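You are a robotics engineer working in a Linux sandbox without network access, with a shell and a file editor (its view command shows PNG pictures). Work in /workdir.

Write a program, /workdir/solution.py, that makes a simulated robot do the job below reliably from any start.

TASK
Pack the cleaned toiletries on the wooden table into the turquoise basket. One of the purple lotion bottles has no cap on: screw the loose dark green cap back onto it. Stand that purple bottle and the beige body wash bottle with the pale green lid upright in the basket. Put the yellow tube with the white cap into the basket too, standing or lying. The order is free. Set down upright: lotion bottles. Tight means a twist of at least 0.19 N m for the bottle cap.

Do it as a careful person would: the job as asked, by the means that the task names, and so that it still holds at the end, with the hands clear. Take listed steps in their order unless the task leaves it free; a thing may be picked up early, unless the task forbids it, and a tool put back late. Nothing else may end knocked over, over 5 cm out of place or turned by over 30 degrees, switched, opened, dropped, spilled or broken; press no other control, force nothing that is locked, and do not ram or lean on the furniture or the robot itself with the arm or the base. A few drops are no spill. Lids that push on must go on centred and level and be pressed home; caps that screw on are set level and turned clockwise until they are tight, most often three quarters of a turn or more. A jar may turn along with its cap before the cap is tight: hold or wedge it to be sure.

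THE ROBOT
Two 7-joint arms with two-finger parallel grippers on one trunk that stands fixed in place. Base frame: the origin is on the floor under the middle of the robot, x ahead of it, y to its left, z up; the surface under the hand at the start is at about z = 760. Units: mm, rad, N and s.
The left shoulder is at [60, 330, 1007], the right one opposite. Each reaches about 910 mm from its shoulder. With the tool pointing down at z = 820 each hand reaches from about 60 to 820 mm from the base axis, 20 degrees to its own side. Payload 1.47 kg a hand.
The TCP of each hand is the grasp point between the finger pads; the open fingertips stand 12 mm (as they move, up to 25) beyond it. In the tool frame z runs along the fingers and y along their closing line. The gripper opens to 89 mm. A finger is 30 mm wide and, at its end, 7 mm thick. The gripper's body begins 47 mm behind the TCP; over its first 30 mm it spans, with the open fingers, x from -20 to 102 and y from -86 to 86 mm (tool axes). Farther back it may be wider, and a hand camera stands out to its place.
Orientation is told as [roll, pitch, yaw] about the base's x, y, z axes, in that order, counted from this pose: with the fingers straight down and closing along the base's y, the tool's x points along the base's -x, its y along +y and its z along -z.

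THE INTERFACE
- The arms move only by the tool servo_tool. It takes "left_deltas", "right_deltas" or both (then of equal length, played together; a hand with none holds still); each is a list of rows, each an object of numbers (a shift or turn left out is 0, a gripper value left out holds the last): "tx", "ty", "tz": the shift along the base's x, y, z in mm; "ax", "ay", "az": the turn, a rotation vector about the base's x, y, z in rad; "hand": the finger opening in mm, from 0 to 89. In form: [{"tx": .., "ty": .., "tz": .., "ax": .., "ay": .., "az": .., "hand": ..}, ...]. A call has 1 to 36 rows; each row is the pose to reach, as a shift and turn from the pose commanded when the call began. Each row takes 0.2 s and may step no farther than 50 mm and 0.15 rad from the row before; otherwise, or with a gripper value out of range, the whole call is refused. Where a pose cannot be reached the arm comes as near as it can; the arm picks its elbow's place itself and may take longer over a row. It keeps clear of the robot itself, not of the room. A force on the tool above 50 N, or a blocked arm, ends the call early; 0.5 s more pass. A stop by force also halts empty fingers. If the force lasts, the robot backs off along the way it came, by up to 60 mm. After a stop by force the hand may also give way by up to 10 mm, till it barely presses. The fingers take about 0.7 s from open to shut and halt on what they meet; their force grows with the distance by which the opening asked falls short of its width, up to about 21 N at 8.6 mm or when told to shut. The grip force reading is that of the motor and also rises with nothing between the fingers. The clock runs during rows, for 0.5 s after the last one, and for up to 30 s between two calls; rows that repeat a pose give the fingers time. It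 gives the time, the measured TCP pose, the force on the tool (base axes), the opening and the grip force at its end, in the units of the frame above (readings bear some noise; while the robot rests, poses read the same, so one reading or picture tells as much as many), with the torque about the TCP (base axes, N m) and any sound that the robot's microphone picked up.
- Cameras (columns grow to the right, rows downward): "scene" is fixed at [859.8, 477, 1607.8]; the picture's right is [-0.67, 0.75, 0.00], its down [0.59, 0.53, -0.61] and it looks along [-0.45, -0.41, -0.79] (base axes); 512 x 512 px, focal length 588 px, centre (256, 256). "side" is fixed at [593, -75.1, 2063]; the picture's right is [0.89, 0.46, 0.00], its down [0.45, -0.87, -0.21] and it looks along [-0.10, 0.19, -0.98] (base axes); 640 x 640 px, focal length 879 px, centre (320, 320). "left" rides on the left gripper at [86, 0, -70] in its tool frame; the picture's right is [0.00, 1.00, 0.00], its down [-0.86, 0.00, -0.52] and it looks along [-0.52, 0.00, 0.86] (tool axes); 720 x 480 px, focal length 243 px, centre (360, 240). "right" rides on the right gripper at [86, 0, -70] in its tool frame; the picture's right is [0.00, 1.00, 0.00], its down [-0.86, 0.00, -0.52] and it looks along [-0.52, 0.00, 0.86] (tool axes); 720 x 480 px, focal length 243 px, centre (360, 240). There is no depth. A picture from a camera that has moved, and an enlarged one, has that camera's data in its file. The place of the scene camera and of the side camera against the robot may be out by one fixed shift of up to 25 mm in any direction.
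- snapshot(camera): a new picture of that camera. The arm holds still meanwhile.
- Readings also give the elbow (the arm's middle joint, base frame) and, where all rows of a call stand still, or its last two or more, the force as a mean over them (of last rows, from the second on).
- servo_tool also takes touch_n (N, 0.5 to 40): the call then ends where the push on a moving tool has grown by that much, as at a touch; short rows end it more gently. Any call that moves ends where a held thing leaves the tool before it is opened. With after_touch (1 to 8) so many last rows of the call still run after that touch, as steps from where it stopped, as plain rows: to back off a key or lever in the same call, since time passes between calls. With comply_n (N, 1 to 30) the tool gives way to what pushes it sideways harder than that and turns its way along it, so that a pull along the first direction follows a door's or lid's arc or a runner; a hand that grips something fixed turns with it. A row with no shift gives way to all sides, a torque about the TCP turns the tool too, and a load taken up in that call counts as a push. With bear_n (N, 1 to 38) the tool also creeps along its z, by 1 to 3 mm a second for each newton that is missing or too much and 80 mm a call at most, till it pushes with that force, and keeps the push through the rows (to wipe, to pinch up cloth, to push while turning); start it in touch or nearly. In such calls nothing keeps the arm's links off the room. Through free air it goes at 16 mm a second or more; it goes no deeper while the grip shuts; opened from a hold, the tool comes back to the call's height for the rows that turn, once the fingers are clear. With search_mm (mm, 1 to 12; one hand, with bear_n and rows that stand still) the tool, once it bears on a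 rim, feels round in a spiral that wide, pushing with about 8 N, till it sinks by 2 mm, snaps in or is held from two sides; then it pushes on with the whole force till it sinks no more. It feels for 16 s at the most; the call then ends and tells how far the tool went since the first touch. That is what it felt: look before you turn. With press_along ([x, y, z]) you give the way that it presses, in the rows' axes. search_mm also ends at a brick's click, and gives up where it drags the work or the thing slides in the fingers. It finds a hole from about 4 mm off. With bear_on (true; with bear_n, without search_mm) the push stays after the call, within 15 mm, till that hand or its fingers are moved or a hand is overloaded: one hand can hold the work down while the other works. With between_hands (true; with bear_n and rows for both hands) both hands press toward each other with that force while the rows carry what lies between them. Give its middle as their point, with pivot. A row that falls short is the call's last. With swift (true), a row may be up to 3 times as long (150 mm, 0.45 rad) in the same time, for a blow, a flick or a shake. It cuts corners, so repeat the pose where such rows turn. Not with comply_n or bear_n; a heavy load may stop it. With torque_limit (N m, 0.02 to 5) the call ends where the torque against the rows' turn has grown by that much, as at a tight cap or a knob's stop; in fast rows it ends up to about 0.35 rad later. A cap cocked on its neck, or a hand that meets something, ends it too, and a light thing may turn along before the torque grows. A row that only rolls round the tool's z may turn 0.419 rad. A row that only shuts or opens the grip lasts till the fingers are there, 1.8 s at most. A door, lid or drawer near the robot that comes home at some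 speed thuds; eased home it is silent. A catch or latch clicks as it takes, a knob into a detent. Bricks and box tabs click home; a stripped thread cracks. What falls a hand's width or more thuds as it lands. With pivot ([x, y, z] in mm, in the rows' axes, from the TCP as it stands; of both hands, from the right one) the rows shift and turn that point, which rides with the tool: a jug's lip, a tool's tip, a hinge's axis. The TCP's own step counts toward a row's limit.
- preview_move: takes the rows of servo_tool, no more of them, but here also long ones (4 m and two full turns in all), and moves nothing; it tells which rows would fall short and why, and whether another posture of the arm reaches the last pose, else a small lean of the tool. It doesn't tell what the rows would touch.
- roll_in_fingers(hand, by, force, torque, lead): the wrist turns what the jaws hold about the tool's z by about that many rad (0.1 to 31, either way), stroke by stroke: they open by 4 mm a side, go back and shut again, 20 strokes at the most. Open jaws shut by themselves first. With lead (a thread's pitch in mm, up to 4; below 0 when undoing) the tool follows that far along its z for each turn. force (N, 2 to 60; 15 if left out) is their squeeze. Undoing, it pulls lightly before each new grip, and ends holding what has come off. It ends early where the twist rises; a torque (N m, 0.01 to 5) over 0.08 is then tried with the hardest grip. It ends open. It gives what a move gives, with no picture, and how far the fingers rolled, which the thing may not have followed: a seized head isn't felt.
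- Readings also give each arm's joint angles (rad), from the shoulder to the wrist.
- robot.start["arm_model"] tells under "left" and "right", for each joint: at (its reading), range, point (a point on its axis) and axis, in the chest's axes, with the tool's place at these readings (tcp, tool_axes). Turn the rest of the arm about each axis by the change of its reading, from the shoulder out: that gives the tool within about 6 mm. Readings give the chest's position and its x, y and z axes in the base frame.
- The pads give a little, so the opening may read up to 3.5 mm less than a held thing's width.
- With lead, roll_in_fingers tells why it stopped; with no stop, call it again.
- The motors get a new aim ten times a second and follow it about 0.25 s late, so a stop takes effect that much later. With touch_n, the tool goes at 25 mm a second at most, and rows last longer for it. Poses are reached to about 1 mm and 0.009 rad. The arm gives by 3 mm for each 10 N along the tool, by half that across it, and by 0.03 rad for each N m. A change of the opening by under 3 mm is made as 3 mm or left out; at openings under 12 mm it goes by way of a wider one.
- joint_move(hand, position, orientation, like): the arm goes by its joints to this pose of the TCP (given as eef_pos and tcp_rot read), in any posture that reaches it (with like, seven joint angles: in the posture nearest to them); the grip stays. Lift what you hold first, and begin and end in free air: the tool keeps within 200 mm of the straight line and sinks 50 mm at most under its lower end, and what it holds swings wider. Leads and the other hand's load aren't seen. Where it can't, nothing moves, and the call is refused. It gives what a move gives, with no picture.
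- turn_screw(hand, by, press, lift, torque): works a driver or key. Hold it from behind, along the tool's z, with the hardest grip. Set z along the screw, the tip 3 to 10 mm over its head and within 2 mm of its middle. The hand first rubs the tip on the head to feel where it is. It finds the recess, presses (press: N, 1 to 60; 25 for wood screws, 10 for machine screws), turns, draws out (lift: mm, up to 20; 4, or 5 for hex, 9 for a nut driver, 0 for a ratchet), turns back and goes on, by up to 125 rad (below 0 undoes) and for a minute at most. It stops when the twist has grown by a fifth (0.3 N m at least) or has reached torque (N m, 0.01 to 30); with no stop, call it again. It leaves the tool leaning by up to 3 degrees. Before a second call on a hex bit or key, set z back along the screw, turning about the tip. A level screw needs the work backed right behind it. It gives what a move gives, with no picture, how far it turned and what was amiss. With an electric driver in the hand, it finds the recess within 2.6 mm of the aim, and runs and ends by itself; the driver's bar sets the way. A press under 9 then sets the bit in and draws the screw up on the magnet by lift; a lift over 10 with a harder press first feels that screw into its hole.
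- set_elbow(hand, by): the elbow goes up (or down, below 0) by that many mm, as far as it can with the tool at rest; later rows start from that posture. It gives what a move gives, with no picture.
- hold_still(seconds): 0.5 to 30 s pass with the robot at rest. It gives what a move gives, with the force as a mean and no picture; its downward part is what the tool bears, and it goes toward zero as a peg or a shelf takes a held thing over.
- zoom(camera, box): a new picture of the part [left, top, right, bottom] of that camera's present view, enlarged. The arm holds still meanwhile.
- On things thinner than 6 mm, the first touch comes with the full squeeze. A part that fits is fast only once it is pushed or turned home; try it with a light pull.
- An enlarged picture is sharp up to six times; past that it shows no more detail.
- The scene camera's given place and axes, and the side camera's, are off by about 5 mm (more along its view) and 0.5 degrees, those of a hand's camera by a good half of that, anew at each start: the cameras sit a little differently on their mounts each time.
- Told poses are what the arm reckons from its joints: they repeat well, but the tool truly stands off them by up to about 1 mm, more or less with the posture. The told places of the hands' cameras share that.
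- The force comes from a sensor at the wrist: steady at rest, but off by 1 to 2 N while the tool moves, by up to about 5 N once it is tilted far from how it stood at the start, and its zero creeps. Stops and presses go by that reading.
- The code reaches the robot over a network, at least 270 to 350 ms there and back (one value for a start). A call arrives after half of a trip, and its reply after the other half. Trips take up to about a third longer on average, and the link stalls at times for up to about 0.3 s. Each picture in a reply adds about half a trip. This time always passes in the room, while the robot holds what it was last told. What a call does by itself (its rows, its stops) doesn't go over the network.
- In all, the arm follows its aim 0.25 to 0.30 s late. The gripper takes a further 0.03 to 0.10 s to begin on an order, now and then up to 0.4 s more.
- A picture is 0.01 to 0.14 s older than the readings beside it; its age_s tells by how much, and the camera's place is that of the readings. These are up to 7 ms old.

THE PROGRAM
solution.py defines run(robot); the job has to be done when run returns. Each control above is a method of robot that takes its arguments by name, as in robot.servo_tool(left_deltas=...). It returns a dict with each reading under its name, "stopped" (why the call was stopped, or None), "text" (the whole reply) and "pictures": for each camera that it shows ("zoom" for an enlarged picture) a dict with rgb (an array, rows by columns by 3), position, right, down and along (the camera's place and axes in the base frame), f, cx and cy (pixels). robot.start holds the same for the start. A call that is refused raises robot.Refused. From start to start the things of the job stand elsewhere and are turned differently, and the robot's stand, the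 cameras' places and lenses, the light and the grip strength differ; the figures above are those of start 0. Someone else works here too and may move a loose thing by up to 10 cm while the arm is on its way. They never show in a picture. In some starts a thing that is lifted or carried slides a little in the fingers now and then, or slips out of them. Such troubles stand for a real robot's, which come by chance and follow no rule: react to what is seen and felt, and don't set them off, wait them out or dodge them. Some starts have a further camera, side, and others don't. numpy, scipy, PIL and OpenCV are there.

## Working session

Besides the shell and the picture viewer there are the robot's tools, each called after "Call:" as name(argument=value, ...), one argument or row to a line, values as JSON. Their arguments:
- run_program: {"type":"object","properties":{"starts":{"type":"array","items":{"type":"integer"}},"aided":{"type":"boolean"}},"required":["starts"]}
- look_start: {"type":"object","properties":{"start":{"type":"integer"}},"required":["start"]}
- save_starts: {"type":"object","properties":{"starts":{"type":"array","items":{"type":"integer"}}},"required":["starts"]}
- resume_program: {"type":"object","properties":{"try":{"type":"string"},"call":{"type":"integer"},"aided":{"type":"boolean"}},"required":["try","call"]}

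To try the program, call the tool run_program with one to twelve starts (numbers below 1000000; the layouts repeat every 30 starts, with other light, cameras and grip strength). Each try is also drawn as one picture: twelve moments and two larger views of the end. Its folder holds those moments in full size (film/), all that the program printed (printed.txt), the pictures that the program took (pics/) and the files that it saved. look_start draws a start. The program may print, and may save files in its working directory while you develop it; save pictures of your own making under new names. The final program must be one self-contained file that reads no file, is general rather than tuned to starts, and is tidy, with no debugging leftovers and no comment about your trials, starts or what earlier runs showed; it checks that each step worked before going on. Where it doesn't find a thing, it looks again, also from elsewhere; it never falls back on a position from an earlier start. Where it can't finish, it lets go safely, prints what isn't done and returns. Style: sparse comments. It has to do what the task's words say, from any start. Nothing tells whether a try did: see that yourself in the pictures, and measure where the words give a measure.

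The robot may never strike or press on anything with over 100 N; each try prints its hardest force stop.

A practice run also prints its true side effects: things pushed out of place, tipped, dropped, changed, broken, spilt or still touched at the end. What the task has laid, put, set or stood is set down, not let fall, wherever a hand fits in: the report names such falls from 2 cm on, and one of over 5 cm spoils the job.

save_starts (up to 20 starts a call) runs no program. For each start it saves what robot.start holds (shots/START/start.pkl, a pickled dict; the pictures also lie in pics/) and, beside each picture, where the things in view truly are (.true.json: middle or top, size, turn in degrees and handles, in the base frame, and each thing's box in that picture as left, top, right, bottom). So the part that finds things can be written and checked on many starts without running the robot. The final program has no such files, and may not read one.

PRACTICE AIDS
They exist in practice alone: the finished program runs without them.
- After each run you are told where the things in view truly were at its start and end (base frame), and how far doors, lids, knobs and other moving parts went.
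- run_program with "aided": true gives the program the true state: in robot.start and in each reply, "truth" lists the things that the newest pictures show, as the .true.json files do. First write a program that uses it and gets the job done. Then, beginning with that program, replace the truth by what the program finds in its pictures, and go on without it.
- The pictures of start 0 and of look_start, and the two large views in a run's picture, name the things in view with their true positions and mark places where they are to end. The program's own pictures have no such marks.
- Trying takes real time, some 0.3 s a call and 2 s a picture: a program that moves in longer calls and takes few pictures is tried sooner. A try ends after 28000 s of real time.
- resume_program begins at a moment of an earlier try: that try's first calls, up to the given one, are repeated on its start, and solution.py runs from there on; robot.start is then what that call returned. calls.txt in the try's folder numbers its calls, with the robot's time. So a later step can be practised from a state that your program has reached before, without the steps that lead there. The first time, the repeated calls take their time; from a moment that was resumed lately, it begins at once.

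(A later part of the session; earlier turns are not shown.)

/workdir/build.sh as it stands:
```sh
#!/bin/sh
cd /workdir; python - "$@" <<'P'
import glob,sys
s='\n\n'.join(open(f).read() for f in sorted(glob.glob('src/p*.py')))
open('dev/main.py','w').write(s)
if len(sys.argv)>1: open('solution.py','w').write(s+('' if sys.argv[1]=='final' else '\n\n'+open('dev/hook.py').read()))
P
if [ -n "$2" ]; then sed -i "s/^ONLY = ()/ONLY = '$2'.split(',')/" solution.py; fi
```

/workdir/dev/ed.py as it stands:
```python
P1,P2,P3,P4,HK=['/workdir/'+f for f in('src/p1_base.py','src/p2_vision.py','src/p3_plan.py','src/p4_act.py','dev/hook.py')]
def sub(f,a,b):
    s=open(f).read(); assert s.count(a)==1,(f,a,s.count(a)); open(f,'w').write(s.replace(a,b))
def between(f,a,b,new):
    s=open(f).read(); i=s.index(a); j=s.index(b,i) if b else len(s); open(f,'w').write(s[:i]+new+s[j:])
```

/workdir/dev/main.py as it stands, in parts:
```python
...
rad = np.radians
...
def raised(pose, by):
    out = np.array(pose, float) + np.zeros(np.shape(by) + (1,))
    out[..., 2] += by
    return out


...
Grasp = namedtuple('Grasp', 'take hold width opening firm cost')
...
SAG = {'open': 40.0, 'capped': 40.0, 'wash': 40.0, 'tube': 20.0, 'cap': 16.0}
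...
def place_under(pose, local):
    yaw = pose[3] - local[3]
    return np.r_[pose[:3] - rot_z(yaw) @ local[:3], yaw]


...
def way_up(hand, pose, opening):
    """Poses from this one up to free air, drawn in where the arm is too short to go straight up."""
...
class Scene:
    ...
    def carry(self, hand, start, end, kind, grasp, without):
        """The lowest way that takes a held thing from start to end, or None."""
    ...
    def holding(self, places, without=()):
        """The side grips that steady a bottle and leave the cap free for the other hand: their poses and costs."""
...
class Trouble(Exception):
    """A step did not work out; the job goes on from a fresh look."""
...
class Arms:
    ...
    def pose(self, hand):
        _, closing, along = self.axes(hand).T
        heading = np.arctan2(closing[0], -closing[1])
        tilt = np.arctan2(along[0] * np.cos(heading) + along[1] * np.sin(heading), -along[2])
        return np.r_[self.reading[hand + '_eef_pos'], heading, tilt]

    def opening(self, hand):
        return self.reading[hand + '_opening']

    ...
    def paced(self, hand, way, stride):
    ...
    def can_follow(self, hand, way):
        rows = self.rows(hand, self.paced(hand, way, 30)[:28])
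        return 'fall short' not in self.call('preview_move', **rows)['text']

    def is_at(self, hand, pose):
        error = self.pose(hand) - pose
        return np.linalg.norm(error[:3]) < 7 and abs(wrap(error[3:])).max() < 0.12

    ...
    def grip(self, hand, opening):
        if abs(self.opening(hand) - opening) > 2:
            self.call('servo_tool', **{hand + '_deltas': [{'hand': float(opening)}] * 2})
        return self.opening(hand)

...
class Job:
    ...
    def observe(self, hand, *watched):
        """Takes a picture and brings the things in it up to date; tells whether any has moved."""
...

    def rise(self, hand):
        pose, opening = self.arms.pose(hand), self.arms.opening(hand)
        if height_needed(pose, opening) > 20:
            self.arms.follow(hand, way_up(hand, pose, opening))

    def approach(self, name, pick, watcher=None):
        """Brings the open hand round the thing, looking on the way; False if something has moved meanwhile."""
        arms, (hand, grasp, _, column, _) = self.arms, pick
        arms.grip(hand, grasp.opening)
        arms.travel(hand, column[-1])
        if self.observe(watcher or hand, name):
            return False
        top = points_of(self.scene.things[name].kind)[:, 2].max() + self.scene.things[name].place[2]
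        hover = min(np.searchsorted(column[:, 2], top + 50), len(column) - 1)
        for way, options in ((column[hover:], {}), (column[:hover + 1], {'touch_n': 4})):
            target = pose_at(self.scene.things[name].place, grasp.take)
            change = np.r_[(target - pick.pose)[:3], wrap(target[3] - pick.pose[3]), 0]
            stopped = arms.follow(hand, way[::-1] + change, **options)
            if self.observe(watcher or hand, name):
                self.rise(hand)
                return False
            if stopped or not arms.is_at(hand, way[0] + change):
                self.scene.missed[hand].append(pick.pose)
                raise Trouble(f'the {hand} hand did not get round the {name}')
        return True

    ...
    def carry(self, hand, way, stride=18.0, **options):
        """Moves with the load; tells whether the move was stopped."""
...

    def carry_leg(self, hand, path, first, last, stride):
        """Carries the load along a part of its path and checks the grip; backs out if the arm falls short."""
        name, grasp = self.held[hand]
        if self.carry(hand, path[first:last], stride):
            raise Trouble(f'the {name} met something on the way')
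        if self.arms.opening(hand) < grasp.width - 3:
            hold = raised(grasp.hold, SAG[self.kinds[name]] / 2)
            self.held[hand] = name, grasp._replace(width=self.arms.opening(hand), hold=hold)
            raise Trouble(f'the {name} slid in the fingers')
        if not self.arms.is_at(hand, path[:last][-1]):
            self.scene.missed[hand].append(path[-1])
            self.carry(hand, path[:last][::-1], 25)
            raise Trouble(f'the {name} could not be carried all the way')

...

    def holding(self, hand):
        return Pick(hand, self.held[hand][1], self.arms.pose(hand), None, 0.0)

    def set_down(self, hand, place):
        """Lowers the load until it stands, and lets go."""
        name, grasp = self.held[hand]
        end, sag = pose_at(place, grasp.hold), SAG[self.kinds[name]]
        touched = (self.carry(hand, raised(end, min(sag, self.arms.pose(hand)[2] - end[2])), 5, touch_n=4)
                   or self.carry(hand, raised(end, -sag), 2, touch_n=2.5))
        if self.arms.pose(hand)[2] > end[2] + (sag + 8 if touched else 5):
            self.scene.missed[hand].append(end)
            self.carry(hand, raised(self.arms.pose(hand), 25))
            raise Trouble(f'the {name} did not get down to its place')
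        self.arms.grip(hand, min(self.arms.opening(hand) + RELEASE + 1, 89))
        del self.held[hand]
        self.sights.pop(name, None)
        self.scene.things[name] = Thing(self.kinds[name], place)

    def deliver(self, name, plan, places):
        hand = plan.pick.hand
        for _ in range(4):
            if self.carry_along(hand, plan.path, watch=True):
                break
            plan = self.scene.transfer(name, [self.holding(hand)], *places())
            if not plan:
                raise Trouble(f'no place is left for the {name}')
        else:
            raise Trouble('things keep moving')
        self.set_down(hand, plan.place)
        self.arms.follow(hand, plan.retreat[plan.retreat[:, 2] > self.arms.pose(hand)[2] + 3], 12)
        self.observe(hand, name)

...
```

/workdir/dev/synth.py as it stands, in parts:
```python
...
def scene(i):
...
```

Call:
resume_program(
  try="020_start1094",
  call=148,
)

```text
start 1094: the program ran to its end; ended at 365 s after 11 calls; force stops 0; side effects: plum bottle is still touched; picture: runs/029_start1094/film.png
truly, at the start (base frame, mm): slim lotion bottle middle [736.0, -222.0, 840.0], turned 159.0 degrees; basket top [686.0, 276.0, 764.0], turned -56.0 degrees; body wash bottle middle [543.0, -206.0, 821.0], turned -4.0 degrees; sun lotion tube middle [569.0, -158.0, 774.0], turned -82.0 degrees; plastic basket middle [686.0, 276.0, 800.0], turned -56.0 degrees; wipes pack flap middle [527.0, -403.0, 797.0], turned to -0.0 degrees (shut 0.0, open 176.0); wet wipe middle [528.0, -408.0, 783.0], its own corners [[608.0, -342.0, 783.0], [430.0, -372.0, 783.0], [437.0, -409.0, 784.0], [614.0, -379.0, 784.0]], 66% lying open; wipes pack middle [527.0, -404.0, 778.0], turned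 -170.0 degrees; body wash bottle lid middle [543.0, -206.0, 889.0], turned to -0.0 degrees (shut 0.0, open 150.0)
truly, at the end (base frame, mm): slim lotion bottle middle [664.0, 326.0, 941.0], turned 115.0 degrees; basket top [687.0, 276.0, 764.0], turned -56.0 degrees; body wash bottle middle [694.0, 209.0, 824.0], turned -23.0 degrees; sun lotion tube middle [698.0, 268.0, 777.0], turned -117.0 degrees; plastic basket middle [687.0, 276.0, 800.0], turned -56.0 degrees; bottle cap middle [663.0, 325.0, 1021.0], turned -140.0 degrees; body wash bottle lid middle [694.0, 209.0, 892.0], turned to -0.0 degrees (shut 0.0, open 150.0); tube cap middle [643.0, 296.0, 783.0], turned -117.0 degrees; sponge middle [650.0, 520.0, 776.0]; nail brush middle [630.0, 640.0, 777.0], turned -15.0 degrees; wipes pack flap middle [527.0, -403.0, 797.0], turned to -0.0 degrees (shut 0.0, open 176.0); wet wipe middle [528.0, -408.0, 783.0], its own corners [[608.0, -342.0, 783.0], [430.0, -372.0, 783.0], [437.0, -409.0, 784.0], [614.0, -379.0, 784.0]], 66% lying open; wipes pack middle [527.0, -404.0, 778.0], turned -170.0 degrees; face wash tube middle [954.0, 72.0, 833.0], turned -82.0 degrees; waste tub middle [780.0, 700.0, 813.0], turned -90.0 degrees; tube cap middle [954.0, 72.0, 771.0], turned -82.0 degrees
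truly, parts that move: wipes pack flap turns from 0 (shut) to 176 (open) degrees: -0 at the start, -0 to -0 on the way, -0 at the end; body wash bottle lid turns from 0 (shut) to 150 (open) degrees: -0 at the start, -0 to -0 on the way, -0 at the end; shampoo bottle lid turns from 0 (shut) to 150 (open) degrees: -0 at the start, -0 to -0 on the way, -0 at the end
servo_t [564.   2. 903.] [1.316, 0.368, -0.836, 2.285, -0.536, -0.213, 0.803] 349.1 []
servo_t [585.  66. 903.] [0.424, 0.271, -0.159, 2.255, -1.005, -0.272, 0.812] 351.0 []
servo_t [602. 132. 904.] [0.096, 0.363, -0.059, 2.049, -1.67, -0.468, 1.197] 352.7 []
servo_t [ 624.  197. 1089.] [0.183, 0.443, -0.365, 1.292, -2.239, -1.103, 1.866] 356.4 []
servo_t [ 646.  261. 1088.] [-0.031, 0.717, -0.354, 0.881, -2.142, -1.391, 1.756] 358.2 []
servo_t [ 650.  282. 1087.] [-0.126, 0.937, -0.391, 0.476, -2.061, -1.559, 1.847] 359.6 ['rm can: row 2 (row 2: the arm is stretched; short by 13.0 mm and 0.035 rad)']
[[653, 291, 1064], [656, 300, 1041], [658, 309, 1018], [661, 318, 995], [664, 327, 972], [665, 330, 972], [664, 327, 997], [663, 324, 1022], [662, 321, 1046], [661, 317, 1071], [658, 307, 1088], [651, 283, 1088], [644, 259, 1088], [637, 236, 1088], [629, 212, 1088], [621, 188, 1088], [613, 164, 1088], [606, 141, 1088], [604, 135, 1069], [604, 134, 1044], [604, 134, 1019], [603, 133, 994], [603, 133, 969], [603, 133, 944], [603, 132, 919], [600, 122, 905], [593, 98, 904], [586, 74, 903], [579, 50, 903], [572, 26, 903], [565, 2, 903]]
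left hand would fall short: row 6, 7, 8, 9, 10, 11 (row 6: joint 6 at its end (1 is at the shoulder); short by 4.0 mm and 0.0 rad; another posture of the arm reaches the last pose)
servo_t [ 658.  309. 1018.] [-0.147, 0.979, -0.407, 0.665, -2.019, -1.513, 1.587] 361.5 []
servo_t [662. 331. 973.] [-0.143, 1.164, -0.716, 0.543, -1.709, -1.621, 1.482] 363.1 []
servo_t [662. 331. 973.] [-0.143, 1.162, -0.712, 0.543, -1.71, -1.621, 1.482] 364.3 ['rm can: row 1 (row 1: joint 6 at its end (1 is at the shoulder); short by 24.0 mm and 0.017 rad)']
trouble servo_tool was refused: row 1 steps farther than a row can; nothing moved 1 1
```

```bash
cd /workdir && for f in $(grep -l "out of reach" runs/01[4-8]*/log.txt); do echo "== $f"; grep -B3 -A1 "out of reach" $f | sed -e 's/ F \[[^]]*\] M \[[^]]*\]//' -e 's/hand out of reach, approached as far as the arm can//' -e 's/(1 is at the shoulder)//' | cut -c1-200 | head -14; done
```

```text
== runs/017_start61/log.txt
      T bottle 605 -21 871 38 1
87 201s servo r  (589.5 -2.6 902.7 82 45) o36.8  
      T bottle 590 2 871 80 1
88 202s servo r  (584.0 5.6 903.1 97 45) o36.8  ['right : row 4 (row 4: the arm is stretched; short by 3.0 mm and 0.087 rad)']
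      T bottle 584 11 872 95 0
89 204s servo r  (584.2 5.8 903.6 97 45) o36.8  ['right : row 1 (row 1: the arm is stretched; short by 3.0 mm and 0.087 rad)']
  > observe #90  basket(658 326 43) e(-0.5 -0.7 0) [0.1s]
91 205s servo r {'touch_n': 4} (583.0 6.0 903.5 98 45) o36.8  ['right : row 1 (row 1: the arm is stretched; short by 3.0 mm and 0.087 rad)']
92 207s servo r {'touch_n': 2.5} (579.3 6.3 900.2 99 45) o36.8  ['right : row 3 (row 3: the arm is stretched; short by 4.0 mm and 0.035 rad)']
      T bottle 579 11 869 97 0
--
94 213s servo r {'touch_n': 2.5} (579.2 6.1 871.6 99 45) o36.8 TOUCH 
      T bottle 579 11 840 97 0
95 214s servo r  (579.1 6.1 871.6 99 45) o48.0  
== runs/018_start66/log.txt
      T bottle 554 49 872 62 0
193 435s servo r  (566.4 28.9 903.5 100 45) o36.8  
      T bottle 565 34 872 100 0
194 436s servo r  (566.8 28.7 903.7 100 45) o36.8  ['right : row 1 (row 1: the arm is stretched; short by 3.0 mm and 0.07 rad)']
!!! TROUBLE the bottle could not be carried all the way
--
196 443s servo r {'touch_n': 2.5} (567.4 28.8 871.3 100 45) o36.8 TOUCH 
      T bottle 566 35 840 100 0
197 445s servo r  (566.3 28.1 870.5 100 45) o48.4  
198 447s servo r  (565.2 27.5 930.2 100 45) o48.4  ['right : row 4 (row 4: the arm is stretched; short by 20.0 mm and 0.0 rad)']
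199 449s servo l  (330.3 400.2 1130.3 -35 55) o88.8  
```

```bash
cd /workdir/dev && python - <<'E'
from ed import *
between(P4, "    def carry_leg(", "    def holding(self, hand):", '''    def carry_leg(self, hand, way, stride=18.0):
        """Carries the load along these poses and checks the grip."""
        name, grasp = self.held[hand]
        if self.carry(hand, way, stride) or not self.arms.is_at(hand, way[-1]):
            raise self.setback(hand, way[-1], f'the {name} was held up on its way')
        if self.arms.opening(hand) < grasp.width - 3:
            hold = raised(grasp.hold, SAG[self.kinds[name]] / 2)
            self.held[hand] = name, grasp._replace(width=self.arms.opening(hand), hold=hold)
            raise Trouble(f'the {name} slid in the fingers')

    def carry_along(self, hand, path, onward=(), watch=False):
        """Carries the load in short legs while the way on is in reach; False if it sees that something has moved."""
        arms, start, done = self.arms, self.arms.pose(hand), 1
        path = np.vstack([np.r_[start[:2], path[0, 2], start[3:]], path[1:]])
        self.carry_leg(hand, path[:1], 10)
        while done < len(path):
            if arms.can_follow(hand, [*path[done:], *onward]):
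                self.carry_leg(hand, path[done:done + 8])
                done += 8
            else:
                # The arm picks its posture call by call, so legs can lead it to a joint's end that one call avoids.
                if arms.can_follow(hand, path[:done][::-1]):
                    self.carry_leg(hand, path[:done][::-1])
                if not arms.is_at(hand, path[0]) or not arms.can_follow(hand, [*path, *onward]):
                    raise self.setback(hand, path[-1], f'the {hand} arm cannot carry its load that way')
                self.carry_leg(hand, path, 32)
                done = len(path)
            if watch and self.observe(hand, 'basket'):
                return False
        return True

''')
sub(P4, "self.paced(hand, way, 30)[:28])", "self.paced(hand, way, 45)[:28])")
sub(P4, """    def rise(self, hand):""", """    def setback(self, hand, pose, reason):
        self.scene.missed[hand].append(pose)
        return Trouble(reason)

    def rise(self, hand):""")
sub(P4, """                self.scene.missed[hand].append(pick.pose)
                raise Trouble(f'the {hand} hand did not get round the {name}')
""", """                raise self.setback(hand, pick.pose, f'the {hand} hand did not get round the {name}')
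""")
sub(P4, """            self.scene.missed[hand].append(end)
            self.carry(hand, raised(self.arms.pose(hand), 25))
            raise Trouble(f'the {name} did not get down to its place')
""", """            self.carry(hand, raised(self.arms.pose(hand), 25))
            raise self.setback(hand, end, f'the {name} did not get down to its place')
""")
sub(P4, "if self.carry_along(hand, plan.path, watch=True):", "if self.carry_along(hand, plan.path, plan.retreat, watch=True):")
E
cd /workdir && ./build.sh && awk 'length>120 {print FILENAME": "FNR": "length}' src/*.py; cp dev/main.py solution.py && cat >> solution.py <<'E'

def run(robot):
    job = Job(robot); a = job.arms; h = 'left'; job.kinds['bottle'] = 'capped'
    P = np.array([(564,2,903,-23,45),(584,66,903,-32,45),(603,132,905,-40,45),(604,135,1088,-41,45),(624,197,1088,-50,45),(645,261,1088,-58,45),(660,315,1088,-65,45),(665,332,960,-68,45)],float)
    P[:,3:] = rad(P[:,3:])
    t = np.r_[0, 8, 16, 17, 24, 32, 38, 40]
    path = np.stack([np.interp(np.arange(41), t, c) for c in P.T], -1)
    local = np.array([0, 0, 111, 0, rad(45)])
    job.held[h] = 'bottle', Grasp(local, local, a.opening(h), 65, True, 0)
    call = a.call
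    def logged(control, **k):
        r = call(control, **k)
        print(control[:7], a.pose(h)[:3].round(), a.reading['left_joint angles'][5], 'short' in r['text'])
        return r
    a.call = logged
    end = raised(path[-1], -85)
    print(job.carry_along(h, path, way_up(h, end, 48)))
    job.set_down(h, place_under(end, local)); job.rise(h)
E
```

```text
(no output)
```

Call:
resume_program(
  try="020_start1094",
  call=148,
)

```text
start 1094: the program ran to its end; ended at 375 s after 14 calls; force stops 0; side effects: none; picture: runs/030_start1094/film.png
truly, at the start (base frame, mm): slim lotion bottle middle [736.0, -222.0, 840.0], turned 159.0 degrees; basket top [686.0, 276.0, 764.0], turned -56.0 degrees; body wash bottle middle [543.0, -206.0, 821.0], turned -4.0 degrees; sun lotion tube middle [569.0, -158.0, 774.0], turned -82.0 degrees; plastic basket middle [686.0, 276.0, 800.0], turned -56.0 degrees; wipes pack flap middle [527.0, -403.0, 797.0], turned to -0.0 degrees (shut 0.0, open 176.0); wet wipe middle [528.0, -408.0, 783.0], its own corners [[608.0, -342.0, 783.0], [430.0, -372.0, 783.0], [437.0, -409.0, 784.0], [614.0, -379.0, 784.0]], 66% lying open; wipes pack middle [527.0, -404.0, 778.0], turned -170.0 degrees; body wash bottle lid middle [543.0, -206.0, 889.0], turned to -0.0 degrees (shut 0.0, open 150.0)
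truly, at the end (base frame, mm): slim lotion bottle middle [667.0, 329.0, 843.0], turned 116.0 degrees; basket top [687.0, 276.0, 764.0], turned -56.0 degrees; body wash bottle middle [694.0, 209.0, 824.0], turned -23.0 degrees; sun lotion tube middle [698.0, 267.0, 777.0], turned -112.0 degrees; plastic basket middle [687.0, 276.0, 800.0], turned -56.0 degrees; bottle cap middle [667.0, 329.0, 923.0], turned -138.0 degrees; body wash bottle lid middle [694.0, 209.0, 892.0], turned to -0.0 degrees (shut 0.0, open 150.0); tube cap middle [640.0, 289.0, 782.0], turned -112.0 degrees; sponge middle [650.0, 520.0, 776.0]; wipes pack flap middle [527.0, -403.0, 797.0], turned to -0.0 degrees (shut 0.0, open 176.0); wet wipe middle [528.0, -408.0, 783.0], its own corners [[608.0, -342.0, 783.0], [430.0, -372.0, 783.0], [437.0, -409.0, 784.0], [614.0, -379.0, 784.0]], 66% lying open; wipes pack middle [527.0, -404.0, 778.0], turned -170.0 degrees; nail brush middle [630.0, 640.0, 777.0], turned -15.0 degrees; face wash tube middle [954.0, 72.0, 833.0], turned -82.0 degrees
truly, parts that move: wipes pack flap turns from 0 (shut) to 176 (open) degrees: -0 at the start, -0 to -0 on the way, -0 at the end; body wash bottle lid turns from 0 (shut) to 150 (open) degrees: -0 at the start, -0 to -0 on the way, -0 at the end; shampoo bottle lid turns from 0 (shut) to 150 (open) degrees: -0 at the start, -0 to -0 on the way, -0 at the end
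servo_t [564.   2. 902.] -0.215 False
preview [564.   2. 902.] -0.215 False
servo_t [584.  65. 903.] -0.276 False
preview [584.  65. 903.] -0.276 False
servo_t [602. 133. 904.] -0.466 False
preview [602. 133. 904.] -0.466 True
preview [602. 133. 904.] -0.466 False
servo_t [565.   2. 904.] -0.211 False
preview [565.   2. 904.] -0.211 False
servo_t [665. 333. 959.] 1.021 False
True
servo_t [665. 332. 915.] 0.963 False
servo_t [665. 332. 882.] 0.923 False
servo_t [665. 332. 882.] 0.923 False
servo_t [ 664.  332. 1051.] 1.166 False
```

```bash
cd /workdir && ./build.sh final && cd dev && timeout 500 python logic.py all 14 19 2>&1 | cut -c1-200; cd .. && tail -8 solution.py
```

```text
14 ok w:rT(c2) t:lB(c6) w:lB(c6) b:rT(c13) SCREW b:lB(c9) 9s
19 ok [ba l push! x90 t20 reach278 d(-34 0 0) c0] [tu l pull! x-41 t48 reach3 d(-29 127 0) c13] t:lT(c16) t:lB(c5) w:rB(c5) b:lT(c17) SCREW b:lB(c3) 11s
            self.survey()


def run(robot):
    job = Job(robot)
    job.work()
    left = job.left_to_do()
    print('Not done: ' + ', '.join(left) if left else 'All is packed, and the cap is tight.')
```

Call:
run_program(
  starts=[1458,1580,1701,1822,1943,2064,2185,2306,2427,2548,2654],
  aided=false,
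)

```text
start 1458: the program ran to its end; ended at 386 s after 187 calls; force stops 0; side effects: none; picture: runs/031_start1458/film.png
truly, at the start (base frame, mm): slim lotion bottle middle [762.0, -71.0, 840.0], turned 100.0 degrees; basket top [826.0, 261.0, 764.0], turned -79.0 degrees; body wash bottle middle [574.0, 161.0, 821.0], turned 27.0 degrees; sun lotion tube middle [659.0, -215.0, 774.0], turned -48.0 degrees; plastic basket middle [826.0, 261.0, 800.0], turned -79.0 degrees; bottle cap middle [540.0, -150.0, 775.0], turned -90.0 degrees; tube cap middle [612.0, -256.0, 780.0], turned -48.0 degrees; body wash bottle lid middle [574.0, 161.0, 889.0], turned to -0.0 degrees (shut 0.0, open 150.0); wipes pack flap middle [577.0, -403.0, 797.0], turned to -0.0 degrees (shut 0.0, open 176.0); wet wipe middle [578.0, -408.0, 783.0], its own corners [[658.0, -342.0, 783.0], [480.0, -372.0, 783.0], [487.0, -409.0, 784.0], [664.0, -379.0, 784.0]], 66% lying open; wipes pack middle [577.0, -403.0, 778.0], turned -170.0 degrees
truly, at the end (base frame, mm): slim lotion bottle middle [815.0, 197.0, 843.0], turned 89.0 degrees; basket top [826.0, 261.0, 764.0], turned -79.0 degrees; body wash bottle middle [831.0, 335.0, 824.0], turned -1.0 degrees; sun lotion tube middle [832.0, 262.0, 777.0], turned -123.0 degrees; plastic basket middle [826.0, 261.0, 800.0], turned -79.0 degrees; wipes pack flap middle [577.0, -403.0, 797.0], turned to -0.0 degrees (shut 0.0, open 176.0); wet wipe middle [578.0, -408.0, 783.0], its own corners [[658.0, -342.0, 783.0], [480.0, -372.0, 783.0], [487.0, -409.0, 784.0], [664.0, -379.0, 784.0]], 66% lying open; wipes pack middle [577.0, -403.0, 778.0], turned -170.0 degrees
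truly, parts that move: body wash bottle lid turns from 0 (shut) to 150 (open) degrees: -0 at the start, -0 to -0 on the way, -0 at the end; wipes pack flap turns from 0 (shut) to 176 (open) degrees: -0 at the start, -0 to -0 on the way, -0 at the end; shampoo bottle lid turns from 0 (shut) to 150 (open) degrees: -0 at the start, -0 to -0 on the way, -0 at the end; soap pump slides from 0 (shut) to 13 (open) mm: -0 at the start, -0 to -0 on the way, -0 at the end
All is packed, and the cap is tight.

start 1580: the program ran to its end; ended at 393 s after 185 calls; force stops 0; side effects: none; picture: runs/031_start1580/film.png
truly, at the start (base frame, mm): slim lotion bottle middle [695.0, -152.0, 840.0], turned -59.0 degrees; basket top [665.0, 190.0, 764.0], turned 103.0 degrees; body wash bottle middle [385.0, -126.0, 821.0], turned 93.0 degrees; sun lotion tube middle [796.0, -33.0, 774.0], turned -58.0 degrees; plastic basket middle [665.0, 190.0, 800.0], turned 103.0 degrees; body wash bottle lid middle [385.0, -126.0, 889.0], turned to -0.0 degrees (shut 0.0, open 150.0); bottle cap middle [540.0, -200.0, 775.0], turned -90.0 degrees; wipes pack flap middle [577.0, -453.0, 797.0], turned to -0.0 degrees (shut 0.0, open 176.0); wet wipe middle [578.0, -458.0, 783.0], its own corners [[658.0, -392.0, 783.0], [480.0, -422.0, 783.0], [487.0, -459.0, 784.0], [664.0, -429.0, 784.0]], 66% lying open; wipes pack middle [577.0, -454.0, 778.0], turned -170.0 degrees; tube cap middle [743.0, -65.0, 780.0], turned -58.0 degrees
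truly, at the end (base frame, mm): slim lotion bottle middle [699.0, 128.0, 843.0], turned 32.0 degrees; basket top [665.0, 190.0, 764.0], turned 103.0 degrees; body wash bottle middle [634.0, 250.0, 824.0], turned -134.0 degrees; sun lotion tube middle [671.0, 196.0, 777.0], turned -30.0 degrees; plastic basket middle [665.0, 190.0, 800.0], turned 103.0 degrees; body wash bottle lid middle [634.0, 250.0, 892.0], turned to -0.0 degrees (shut 0.0, open 150.0); wipes pack flap middle [577.0, -453.0, 797.0], turned to -0.0 degrees (shut 0.0, open 176.0); wet wipe middle [578.0, -458.0, 783.0], its own corners [[658.0, -392.0, 783.0], [480.0, -422.0, 783.0], [487.0, -459.0, 784.0], [664.0, -429.0, 784.0]], 66% lying open; wipes pack middle [577.0, -454.0, 778.0], turned -170.0 degrees
truly, parts that move: body wash bottle lid turns from 0 (shut) to 150 (open) degrees: -0 at the start, -0 to -0 on the way, -0 at the end; wipes pack flap turns from 0 (shut) to 176 (open) degrees: -0 at the start, -0 to -0 on the way, -0 at the end; shampoo bottle lid turns from 0 (shut) to 150 (open) degrees: -0 at the start, -0 to -0 on the way, -0 at the end
Looking again: the tube slipped out of the fingers
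All is packed, and the cap is tight.

start 1701: the program ran to its end; ended at 365 s after 162 calls; force stops 0; side effects: none; picture: runs/031_start1701/film.png
truly, at the start (base frame, mm): slim lotion bottle middle [804.0, -78.0, 840.0], turned 52.0 degrees; basket top [621.0, 376.0, 764.0], turned 20.0 degrees; body wash bottle middle [579.0, 188.0, 821.0], turned -131.0 degrees; sun lotion tube middle [706.0, 106.0, 774.0], turned -18.0 degrees; plastic basket middle [621.0, 376.0, 800.0], turned 20.0 degrees; body wash bottle lid middle [579.0, 188.0, 889.0], turned to -0.0 degrees (shut 0.0, open 150.0); wipes pack flap middle [527.0, -353.0, 797.0], turned to -0.0 degrees (shut 0.0, open 176.0); wet wipe middle [528.0, -358.0, 783.0], its own corners [[608.0, -292.0, 783.0], [430.0, -322.0, 783.0], [437.0, -359.0, 784.0], [614.0, -329.0, 784.0]], 66% lying open; wipes pack middle [527.0, -353.0, 778.0], turned -170.0 degrees
truly, at the end (base frame, mm): slim lotion bottle middle [565.0, 332.0, 843.0], turned 128.0 degrees; basket top [621.0, 376.0, 764.0], turned 20.0 degrees; body wash bottle middle [667.0, 426.0, 824.0], turned -178.0 degrees; sun lotion tube middle [621.0, 379.0, 777.0], turned 81.0 degrees; plastic basket middle [621.0, 376.0, 800.0], turned 20.0 degrees; bottle cap middle [565.0, 332.0, 923.0], turned -88.0 degrees; wipes pack flap middle [527.0, -353.0, 797.0], turned to -0.0 degrees (shut 0.0, open 176.0); wet wipe middle [528.0, -358.0, 783.0], its own corners [[608.0, -292.0, 783.0], [430.0, -322.0, 783.0], [437.0, -359.0, 784.0], [614.0, -329.0, 784.0]], 66% lying open; wipes pack middle [527.0, -353.0, 778.0], turned -170.0 degrees; body wash bottle lid middle [667.0, 426.0, 892.0], turned to -0.0 degrees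 (shut 0.0, open 150.0)
truly, parts that move: body wash bottle lid turns from 0 (shut) to 150 (open) degrees: -0 at the start, -0 to -0 on the way, -0 at the end; wipes pack flap turns from 0 (shut) to 176 (open) degrees: -0 at the start, -0 to -0 on the way, -0 at the end; shampoo bottle lid turns from 0 (shut) to 150 (open) degrees: -0 at the start, -0 to -0 on the way, -0 at the end
All is packed, and the cap is tight.

start 1822: the program ran to its end; ended at 410 s after 180 calls; force stops 0; side effects: none; picture: runs/031_start1822/film.png
truly, at the start (base frame, mm): slim lotion bottle middle [718.0, 7.0, 840.0], turned 58.0 degrees; basket top [715.0, 186.0, 764.0], turned 179.0 degrees; body wash bottle middle [623.0, -173.0, 821.0], turned 53.0 degrees; sun lotion tube middle [751.0, -97.0, 774.0], turned -92.0 degrees; plastic basket middle [715.0, 186.0, 800.0], turned 179.0 degrees; body wash bottle lid middle [623.0, -173.0, 889.0], turned to -0.0 degrees (shut 0.0, open 150.0); bottle cap middle [490.0, -200.0, 775.0], turned -90.0 degrees
truly, at the end (base frame, mm): slim lotion bottle middle [774.0, 214.0, 843.0], turned 175.0 degrees; basket top [716.0, 186.0, 764.0], turned 179.0 degrees; body wash bottle middle [651.0, 153.0, 824.0], turned -5.0 degrees; sun lotion tube middle [723.0, 179.0, 777.0], turned -120.0 degrees; plastic basket middle [716.0, 186.0, 800.0], turned 179.0 degrees; wipes pack flap middle [527.0, -453.0, 797.0], turned to -0.0 degrees (shut 0.0, open 176.0); wet wipe middle [528.0, -458.0, 783.0], its own corners [[608.0, -392.0, 783.0], [430.0, -422.0, 783.0], [437.0, -459.0, 784.0], [614.0, -429.0, 784.0]], 66% lying open; wipes pack middle [527.0, -454.0, 778.0], turned -170.0 degrees
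truly, parts that move: body wash bottle lid turns from 0 (shut) to 150 (open) degrees: -0 at the start, -0 to -0 on the way, -0 at the end; wipes pack flap turns from 0 (shut) to 176 (open) degrees: -0 at the start, -0 to -0 on the way, -0 at the end; shampoo bottle lid turns from 0 (shut) to 150 (open) degrees: -0 at the start, -0 to -0 on the way, -0 at the end; soap pump slides from 0 (shut) to 13 (open) mm: -0 at the start, -0 to -0 on the way, -0 at the end
All is packed, and the cap is tight.

start 1943: the program ran to its end; ended at 418 s after 202 calls; force stops 0; side effects: none; picture: runs/031_start1943/film.png
truly, at the start (base frame, mm): slim lotion bottle middle [832.0, -206.0, 840.0], turned -25.0 degrees; basket top [715.0, 290.0, 764.0], turned -38.0 degrees; body wash bottle middle [491.0, 77.0, 821.0], turned 50.0 degrees; sun lotion tube middle [819.0, -61.0, 774.0], turned -37.0 degrees; plastic basket middle [715.0, 290.0, 800.0], turned -38.0 degrees; body wash bottle lid middle [491.0, 77.0, 889.0], turned to -0.0 degrees (shut 0.0, open 150.0); wipes pack flap middle [627.0, -403.0, 797.0], turned to -0.0 degrees (shut 0.0, open 176.0); wet wipe middle [628.0, -408.0, 783.0], its own corners [[708.0, -342.0, 783.0], [530.0, -372.0, 783.0], [537.0, -409.0, 784.0], [714.0, -379.0, 784.0]], 66% lying open; wipes pack middle [627.0, -404.0, 778.0], turned -170.0 degrees
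truly, at the end (base frame, mm): slim lotion bottle middle [743.0, 231.0, 843.0], turned 158.0 degrees; basket top [715.0, 290.0, 764.0], turned -38.0 degrees; body wash bottle middle [684.0, 349.0, 824.0], turned -10.0 degrees; sun lotion tube middle [714.0, 290.0, 777.0], turned 80.0 degrees; plastic basket middle [715.0, 290.0, 800.0], turned -38.0 degrees; body wash bottle lid middle [684.0, 349.0, 892.0], turned to -0.0 degrees (shut 0.0, open 150.0); wipes pack flap middle [627.0, -403.0, 797.0], turned to -0.0 degrees (shut 0.0, open 176.0)
truly, parts that move: body wash bottle lid turns from 0 (shut) to 150 (open) degrees: -0 at the start, -0 to -0 on the way, -0 at the end; wipes pack flap turns from 0 (shut) to 176 (open) degrees: -0 at the start, -0 to -0 on the way, -0 at the end; shampoo bottle lid turns from 0 (shut) to 150 (open) degrees: -0 at the start, -0 to -0 on the way, -0 at the end
All is packed, and the cap is tight.

start 2064: the program ran to its end; ended at 586 s after 248 calls; force stops 0; side effects: none; picture: runs/031_start2064/film.png
truly, at the start (base frame, mm): slim lotion bottle middle [600.0, -201.0, 840.0], turned -106.0 degrees; basket top [631.0, 337.0, 764.0], turned 167.0 degrees; body wash bottle middle [582.0, 69.0, 821.0], turned 171.0 degrees; sun lotion tube middle [760.0, -67.0, 774.0], turned -3.0 degrees; plastic basket middle [631.0, 337.0, 800.0], turned 167.0 degrees; body wash bottle lid middle [582.0, 69.0, 889.0], turned to -0.0 degrees (shut 0.0, open 150.0); wipes pack flap middle [527.0, -353.0, 797.0], turned to -0.0 degrees (shut 0.0, open 176.0); wet wipe middle [528.0, -358.0, 783.0], its own corners [[608.0, -292.0, 783.0], [430.0, -322.0, 783.0], [437.0, -359.0, 784.0], [614.0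, -329.0, 784.0]], 66% lying open; wipes pack middle [527.0, -354.0, 778.0], turned -170.0 degrees
truly, at the end (base frame, mm): slim lotion bottle middle [566.0, 320.0, 843.0], turned -32.0 degrees; basket top [631.0, 337.0, 764.0], turned 167.0 degrees; body wash bottle middle [696.0, 353.0, 824.0], turned 156.0 degrees; sun lotion tube middle [632.0, 334.0, 777.0], turned 48.0 degrees; plastic basket middle [631.0, 337.0, 800.0], turned 167.0 degrees; bottle cap middle [566.0, 320.0, 923.0], turned -65.0 degrees; wipes pack flap middle [527.0, -353.0, 797.0], turned to -0.0 degrees (shut 0.0, open 176.0); wet wipe middle [528.0, -358.0, 783.0], its own corners [[608.0, -292.0, 783.0], [430.0, -322.0, 783.0], [437.0, -359.0, 784.0], [614.0, -329.0, 784.0]], 66% lying open; wipes pack middle [527.0, -354.0, 778.0], turned -170.0 degrees; body wash bottle lid middle [696.0, 353.0, 892.0], turned to -0.0 degrees (shut 0.0, open 150.0)
truly, parts that move: body wash bottle lid turns from 0 (shut) to 150 (open) degrees: -0 at the start, -0 to -0 on the way, -0 at the end; wipes pack flap turns from 0 (shut) to 176 (open) degrees: -0 at the start, -0 to -0 on the way, -0 at the end; shampoo bottle lid turns from 0 (shut) to 150 (open) degrees: -0 at the start, -0 to -0 on the way, -0 at the end; soap pump slides from 0 (shut) to 13 (open) mm: -0 at the start, -0 to -0 on the way, -0 at the end
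Looking again: the tube slipped out of the fingers
Looking again: the cap slipped out of the fingers
All is packed, and the cap is tight.

start 2185: the program ran to its end; ended at 400 s after 161 calls; force stops 0; side effects: none; picture: runs/031_start2185/film.png
truly, at the start (base frame, mm): slim lotion bottle middle [796.0, -120.0, 840.0], turned -36.0 degrees; basket top [621.0, 267.0, 764.0], turned -179.0 degrees; body wash bottle middle [397.0, 95.0, 821.0], turned 158.0 degrees; sun lotion tube middle [672.0, -178.0, 774.0], turned -129.0 degrees; plastic basket middle [621.0, 267.0, 800.0], turned -179.0 degrees; body wash bottle lid middle [397.0, 95.0, 889.0], turned to -0.0 degrees (shut 0.0, open 150.0); bottle cap middle [490.0, -200.0, 775.0], turned -90.0 degrees; tube cap middle [624.0, -138.0, 780.0], turned -129.0 degrees; wipes pack flap middle [527.0, -453.0, 797.0], turned to -0.0 degrees (shut 0.0, open 176.0)
truly, at the end (base frame, mm): slim lotion bottle middle [562.0, 234.0, 843.0], turned -11.0 degrees; basket top [622.0, 267.0, 764.0], turned -179.0 degrees; body wash bottle middle [678.0, 303.0, 824.0], turned -179.0 degrees; sun lotion tube middle [641.0, 255.0, 777.0], turned -118.0 degrees; plastic basket middle [622.0, 267.0, 800.0], turned -179.0 degrees; bottle cap middle [562.0, 234.0, 923.0], turned -84.0 degrees; wipes pack flap middle [527.0, -453.0, 797.0], turned to -0.0 degrees (shut 0.0, open 176.0); wet wipe middle [528.0, -458.0, 783.0], its own corners [[608.0, -392.0, 783.0], [430.0, -422.0, 783.0], [437.0, -459.0, 784.0], [614.0, -429.0, 784.0]], 66% lying open; wipes pack middle [527.0, -453.0, 778.0], turned -170.0 degrees; body wash bottle lid middle [678.0, 303.0, 892.0], turned to -0.0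 degrees (shut 0.0, open 150.0); tube cap middle [586.0, 285.0, 783.0], turned -118.0 degrees
truly, parts that move: body wash bottle lid turns from 0 (shut) to 150 (open) degrees: -0 at the start, -0 to -0 on the way, -0 at the end; wipes pack flap turns from 0 (shut) to 176 (open) degrees: -0 at the start, -0 to -0 on the way, -0 at the end; shampoo bottle lid turns from 0 (shut) to 150 (open) degrees: -0 at the start, -0 to -0 on the way, -0 at the end
All is packed, and the cap is tight.

start 2306: the program ran to its end; ended at 372 s after 171 calls; force stops 0; side effects: none; picture: runs/031_start2306/film.png
truly, at the start (base frame, mm): slim lotion bottle middle [652.0, -150.0, 840.0], turned 147.0 degrees; basket top [476.0, 137.0, 764.0], turned -84.0 degrees; body wash bottle middle [255.0, -106.0, 821.0], turned -30.0 degrees; sun lotion tube middle [741.0, 103.0, 774.0], turned 19.0 degrees; plastic basket middle [476.0, 137.0, 800.0], turned -84.0 degrees; body wash bottle lid middle [255.0, -106.0, 889.0], turned to -0.0 degrees (shut 0.0, open 150.0); wipes pack flap middle [427.0, -353.0, 797.0], turned to -0.0 degrees (shut 0.0, open 176.0); wet wipe middle [428.0, -358.0, 783.0], its own corners [[508.0, -292.0, 783.0], [330.0, -322.0, 783.0], [337.0, -359.0, 784.0], [514.0, -329.0, 784.0]], 66% lying open; bottle cap middle [390.0, -100.0, 775.0], turned -90.0 degrees; wipes pack middle [427.0, -354.0, 778.0], turned -170.0 degrees
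truly, at the end (base frame, mm): slim lotion bottle middle [450.0, 210.0, 843.0], turned -113.0 degrees; basket top [476.0, 137.0, 764.0], turned -84.0 degrees; body wash bottle middle [516.0, 81.0, 824.0], turned -104.0 degrees; sun lotion tube middle [477.0, 138.0, 777.0], turned -24.0 degrees; plastic basket middle [476.0, 137.0, 800.0], turned -84.0 degrees; bottle cap middle [450.0, 210.0, 923.0], turned -150.0 degrees; wipes pack flap middle [427.0, -353.0, 797.0], turned to -0.0 degrees (shut 0.0, open 176.0); wet wipe middle [428.0, -358.0, 783.0], its own corners [[508.0, -292.0, 783.0], [330.0, -322.0, 783.0], [337.0, -359.0, 784.0], [514.0, -329.0, 784.0]], 66% lying open; wipes pack middle [427.0, -354.0, 778.0], turned -170.0 degrees; body wash bottle lid middle [516.0, 81.0, 892.0], turned to -0.0 degrees (shut 0.0, open 150.0)
truly, parts that move: body wash bottle lid turns from 0 (shut) to 150 (open) degrees: -0 at the start, -0 to -0 on the way, -0 at the end; wipes pack flap turns from 0 (shut) to 176 (open) degrees: -0 at the start, -0 to -0 on the way, -0 at the end; shampoo bottle lid turns from 0 (shut) to 150 (open) degrees: -0 at the start, -0 to -0 on the way, -0 at the end
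All is packed, and the cap is tight.

start 2427: the program ran to its end; ended at 424 s after 192 calls; force stops 0; side effects: none; picture: runs/031_start2427/film.png
truly, at the start (base frame, mm): slim lotion bottle middle [710.0, -249.0, 840.0], turned -178.0 degrees; basket top [751.0, 229.0, 764.0], turned 46.0 degrees; body wash bottle middle [653.0, -22.0, 821.0], turned -175.0 degrees; sun lotion tube middle [884.0, -20.0, 774.0], turned 134.0 degrees; plastic basket middle [751.0, 229.0, 800.0], turned 46.0 degrees; body wash bottle lid middle [653.0, -22.0, 889.0], turned to -0.0 degrees (shut 0.0, open 150.0)
truly, at the end (base frame, mm): slim lotion bottle middle [731.0, 165.0, 843.0], turned 35.0 degrees; basket top [751.0, 229.0, 764.0], turned 46.0 degrees; body wash bottle middle [773.0, 292.0, 824.0], turned -150.0 degrees; sun lotion tube middle [753.0, 228.0, 777.0], turned 106.0 degrees; plastic basket middle [751.0, 229.0, 800.0], turned 46.0 degrees; wipes pack flap middle [627.0, -403.0, 797.0], turned to -0.0 degrees (shut 0.0, open 176.0)
truly, parts that move: body wash bottle lid turns from 0 (shut) to 150 (open) degrees: -0 at the start, -0 to -0 on the way, -0 at the end; wipes pack flap turns from 0 (shut) to 176 (open) degrees: -0 at the start, -0 to -0 on the way, -0 at the end; shampoo bottle lid turns from 0 (shut) to 150 (open) degrees: -0 at the start, -0 to -0 on the way, -0 at the end; soap pump slides from 0 (shut) to 13 (open) mm: -0 at the start, -0 to -0 on the way, -0 at the end
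All is packed, and the cap is tight.

start 2548: the program ran to its end; ended at 385 s after 165 calls; force stops 0; side effects: none; picture: runs/031_start2548/film.png
truly, at the start (base frame, mm): slim lotion bottle middle [555.0, 23.0, 840.0], turned -24.0 degrees; basket top [749.0, 165.0, 764.0], turned 69.0 degrees; body wash bottle middle [651.0, -36.0, 821.0], turned -166.0 degrees; sun lotion tube middle [671.0, -160.0, 774.0], turned -83.0 degrees; plastic basket middle [749.0, 165.0, 800.0], turned 69.0 degrees; bottle cap middle [490.0, -150.0, 775.0], turned -90.0 degrees; body wash bottle lid middle [651.0, -36.0, 889.0], turned to -0.0 degrees (shut 0.0, open 150.0); tube cap middle [609.0, -166.0, 780.0], turned -83.0 degrees; wipes pack flap middle [527.0, -403.0, 797.0], turned to -0.0 degrees (shut 0.0, open 176.0); wet wipe middle [528.0, -408.0, 783.0], its own corners [[608.0, -342.0, 783.0], [430.0, -372.0, 783.0], [437.0, -409.0, 784.0], [614.0, -379.0, 784.0]], 66% lying open; wipes pack middle [527.0, -403.0, 778.0], turned -170.0 degrees
truly, at the end (base frame, mm): slim lotion bottle middle [737.0, 230.0, 843.0], turned 67.0 degrees; basket top [749.0, 165.0, 764.0], turned 69.0 degrees; body wash bottle middle [741.0, 95.0, 824.0], turned -172.0 degrees; sun lotion tube middle [769.0, 181.0, 777.0], turned -49.0 degrees; plastic basket middle [749.0, 165.0, 800.0], turned 69.0 degrees; wipes pack flap middle [527.0, -403.0, 797.0], turned to -0.0 degrees (shut 0.0, open 176.0); wet wipe middle [528.0, -408.0, 783.0], its own corners [[608.0, -342.0, 783.0], [430.0, -372.0, 783.0], [437.0, -409.0, 784.0], [614.0, -379.0, 784.0]], 66% lying open; wipes pack middle [527.0, -403.0, 778.0], turned -170.0 degrees
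truly, parts that move: body wash bottle lid turns from 0 (shut) to 150 (open) degrees: -0 at the start, -0 to -0 on the way, -0 at the end; wipes pack flap turns from 0 (shut) to 176 (open) degrees: -0 at the start, -0 to -0 on the way, -0 at the end; shampoo bottle lid turns from 0 (shut) to 150 (open) degrees: -0 at the start, -0 to -0 on the way, -0 at the end; soap pump slides from 0 (shut) to 13 (open) mm: -0 at the start, -0 to -0 on the way, -0 at the end
Looking again: the tube was not seen where it belongs
Not done: tube

start 2654: the program did not end by itself; ended at 34 s after 14 calls; force stops 0; side effects: none; picture: runs/031_start2654/film.png
truly, at the start (base frame, mm): slim lotion bottle middle [736.0, -222.0, 840.0], turned 159.0 degrees; basket top [686.0, 276.0, 764.0], turned -56.0 degrees; body wash bottle middle [543.0, -206.0, 821.0], turned -4.0 degrees; sun lotion tube middle [569.0, -158.0, 774.0], turned -82.0 degrees; plastic basket middle [686.0, 276.0, 800.0], turned -56.0 degrees; body wash bottle lid middle [543.0, -206.0, 889.0], turned to -0.0 degrees (shut 0.0, open 150.0); bottle cap middle [478.0, -152.0, 775.0], turned -97.0 degrees; tube cap middle [508.0, -168.0, 780.0], turned -82.0 degrees; wipes pack flap middle [527.0, -403.0, 797.0], turned to -0.0 degrees (shut 0.0, open 176.0); wet wipe middle [528.0, -408.0, 783.0], its own corners [[608.0, -342.0, 783.0], [430.0, -372.0, 783.0], [437.0, -409.0, 784.0], [614.0, -379.0, 784.0]], 66% lying open; wipes pack middle [527.0, -404.0, 778.0], turned -170.0 degrees
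truly, at the end (base frame, mm): slim lotion bottle middle [736.0, -222.0, 840.0], turned 159.0 degrees; basket top [686.0, 276.0, 764.0], turned -56.0 degrees; body wash bottle middle [543.0, -206.0, 821.0], turned -4.0 degrees; sun lotion tube middle [569.0, -158.0, 774.0], turned -82.0 degrees; plastic basket middle [686.0, 276.0, 800.0], turned -56.0 degrees; body wash bottle lid middle [543.0, -206.0, 889.0], turned to -0.0 degrees (shut 0.0, open 150.0); wipes pack flap middle [527.0, -403.0, 797.0], turned to -0.0 degrees (shut 0.0, open 176.0); wet wipe middle [528.0, -408.0, 783.0], its own corners [[608.0, -342.0, 783.0], [430.0, -372.0, 783.0], [437.0, -409.0, 784.0], [614.0, -379.0, 784.0]], 66% lying open; wipes pack middle [527.0, -404.0, 778.0], turned -170.0 degrees
truly, parts that move: body wash bottle lid turns from 0 (shut) to 150 (open) degrees: -0 at the start, -0 to -0 on the way, -0 at the end; wipes pack flap turns from 0 (shut) to 176 (open) degrees: -0 at the start, -0 to -0 on the way, -0 at the end; shampoo bottle lid turns from 0 (shut) to 150 (open) degrees: -0 at the start, -0 to -0 on the way, -0 at the end
```

```bash
cd /workdir; ls -la runs/031_start2654 runs/031_start2654/pics | head -40; cat runs/031_start2654/printed.txt; cat runs/031_start2654/calls.txt | paste - - - - -; ls -la --time-style=full-iso runs/ | tail -13 | cut -c30-; free -m
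```

```text
runs/031_start2654:
total 1228
drwxr-xr-x   4 agent agent    4096 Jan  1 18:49 .
drwxr-xr-x 127 agent agent    4096 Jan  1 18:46 ..
-rw-r--r--   1 agent agent     271 Jan  1  1970 calls.txt
drwxr-xr-x   2 agent agent    4096 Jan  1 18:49 film
-rw-r--r--   1 agent agent 1143759 Jan  1  1970 film.png
drwxr-xr-x   2 agent agent    4096 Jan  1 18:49 pics
-rw-r--r--   1 agent agent       0 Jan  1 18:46 printed.txt
-rw-r--r--   1 agent agent   88837 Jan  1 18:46 solution.py

runs/031_start2654/pics:
total 5132
drwxr-xr-x 2 agent agent   4096 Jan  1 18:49 .
drwxr-xr-x 4 agent agent   4096 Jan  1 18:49 ..
-rw-r--r-- 1 agent agent    193 Jan  1  1970 000_left.json
-rw-r--r-- 1 agent agent 547590 Jan  1  1970 000_left.png
-rw-r--r-- 1 agent agent    195 Jan  1  1970 000_right.json
-rw-r--r-- 1 agent agent 493067 Jan  1  1970 000_right.png
-rw-r--r-- 1 agent agent    194 Jan  1  1970 000_scene.json
-rw-r--r-- 1 agent agent 415585 Jan  1  1970 000_scene.png
-rw-r--r-- 1 agent agent    195 Jan  1  1970 000_side.json
-rw-r--r-- 1 agent agent 559313 Jan  1  1970 000_side.png
-rw-r--r-- 1 agent agent    199 Jan  1  1970 005_left.json
-rw-r--r-- 1 agent agent 548241 Jan  1  1970 005_left.png
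-rw-r--r-- 1 agent agent    199 Jan  1  1970 008_left.json
-rw-r--r-- 1 agent agent 558978 Jan  1  1970 008_left.png
-rw-r--r-- 1 agent agent    200 Jan  1  1970 011_left.json
-rw-r--r-- 1 agent agent 557703 Jan  1  1970 011_left.png
-rw-r--r-- 1 agent agent    198 Jan  1  1970 013_right.json
-rw-r--r-- 1 agent agent 500569 Jan  1  1970 013_right.png
-rw-r--r-- 1 agent agent    198 Jan  1  1970 016_right.json
-rw-r--r-- 1 agent agent 487405 Jan  1  1970 016_right.png
-rw-r--r-- 1 agent agent    200 Jan  1  1970 019_right.json
-rw-r--r-- 1 agent agent 519102 Jan  1  1970 019_right.png
1 3.7 s joint_move	2 6.7 s joint_move	3 10.1 s joint_move	4 10.4 s snapshot	5 14.4 s joint_move
6 14.7 s snapshot	7 19.5 s joint_move	8 19.8 s snapshot	9 23.6 s joint_move	10 23.9 s snapshot
11 28.0 s joint_move	12 28.2 s snapshot	13 33.2 s joint_move	14 33.5 s snapshot	
96 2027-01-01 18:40:58.832587479 +0000 029_start1094
96 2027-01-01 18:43:27.836593764 +0000 030_start1094
96 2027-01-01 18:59:33.768634505 +0000 031_start1458
96 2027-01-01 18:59:03.452633226 +0000 031_start1580
96 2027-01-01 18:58:31.768631890 +0000 031_start1701
96 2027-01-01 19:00:02.084635699 +0000 031_start1822
96 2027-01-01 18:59:33.528634495 +0000 031_start1943
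96 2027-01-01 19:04:23.556646728 +0000 031_start2064
96 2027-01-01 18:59:49.684635176 +0000 031_start2185
96 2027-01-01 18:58:58.700633026 +0000 031_start2306
96 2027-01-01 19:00:15.484636265 +0000 031_start2427
96 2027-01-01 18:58:52.724632774 +0000 031_start2548
96 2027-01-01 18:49:26.328608884 +0000 031_start2654
               total        used        free      shared  buff/cache   available
Mem:            3984         276        3794          13          73        3707
Swap:              0           0           0
```

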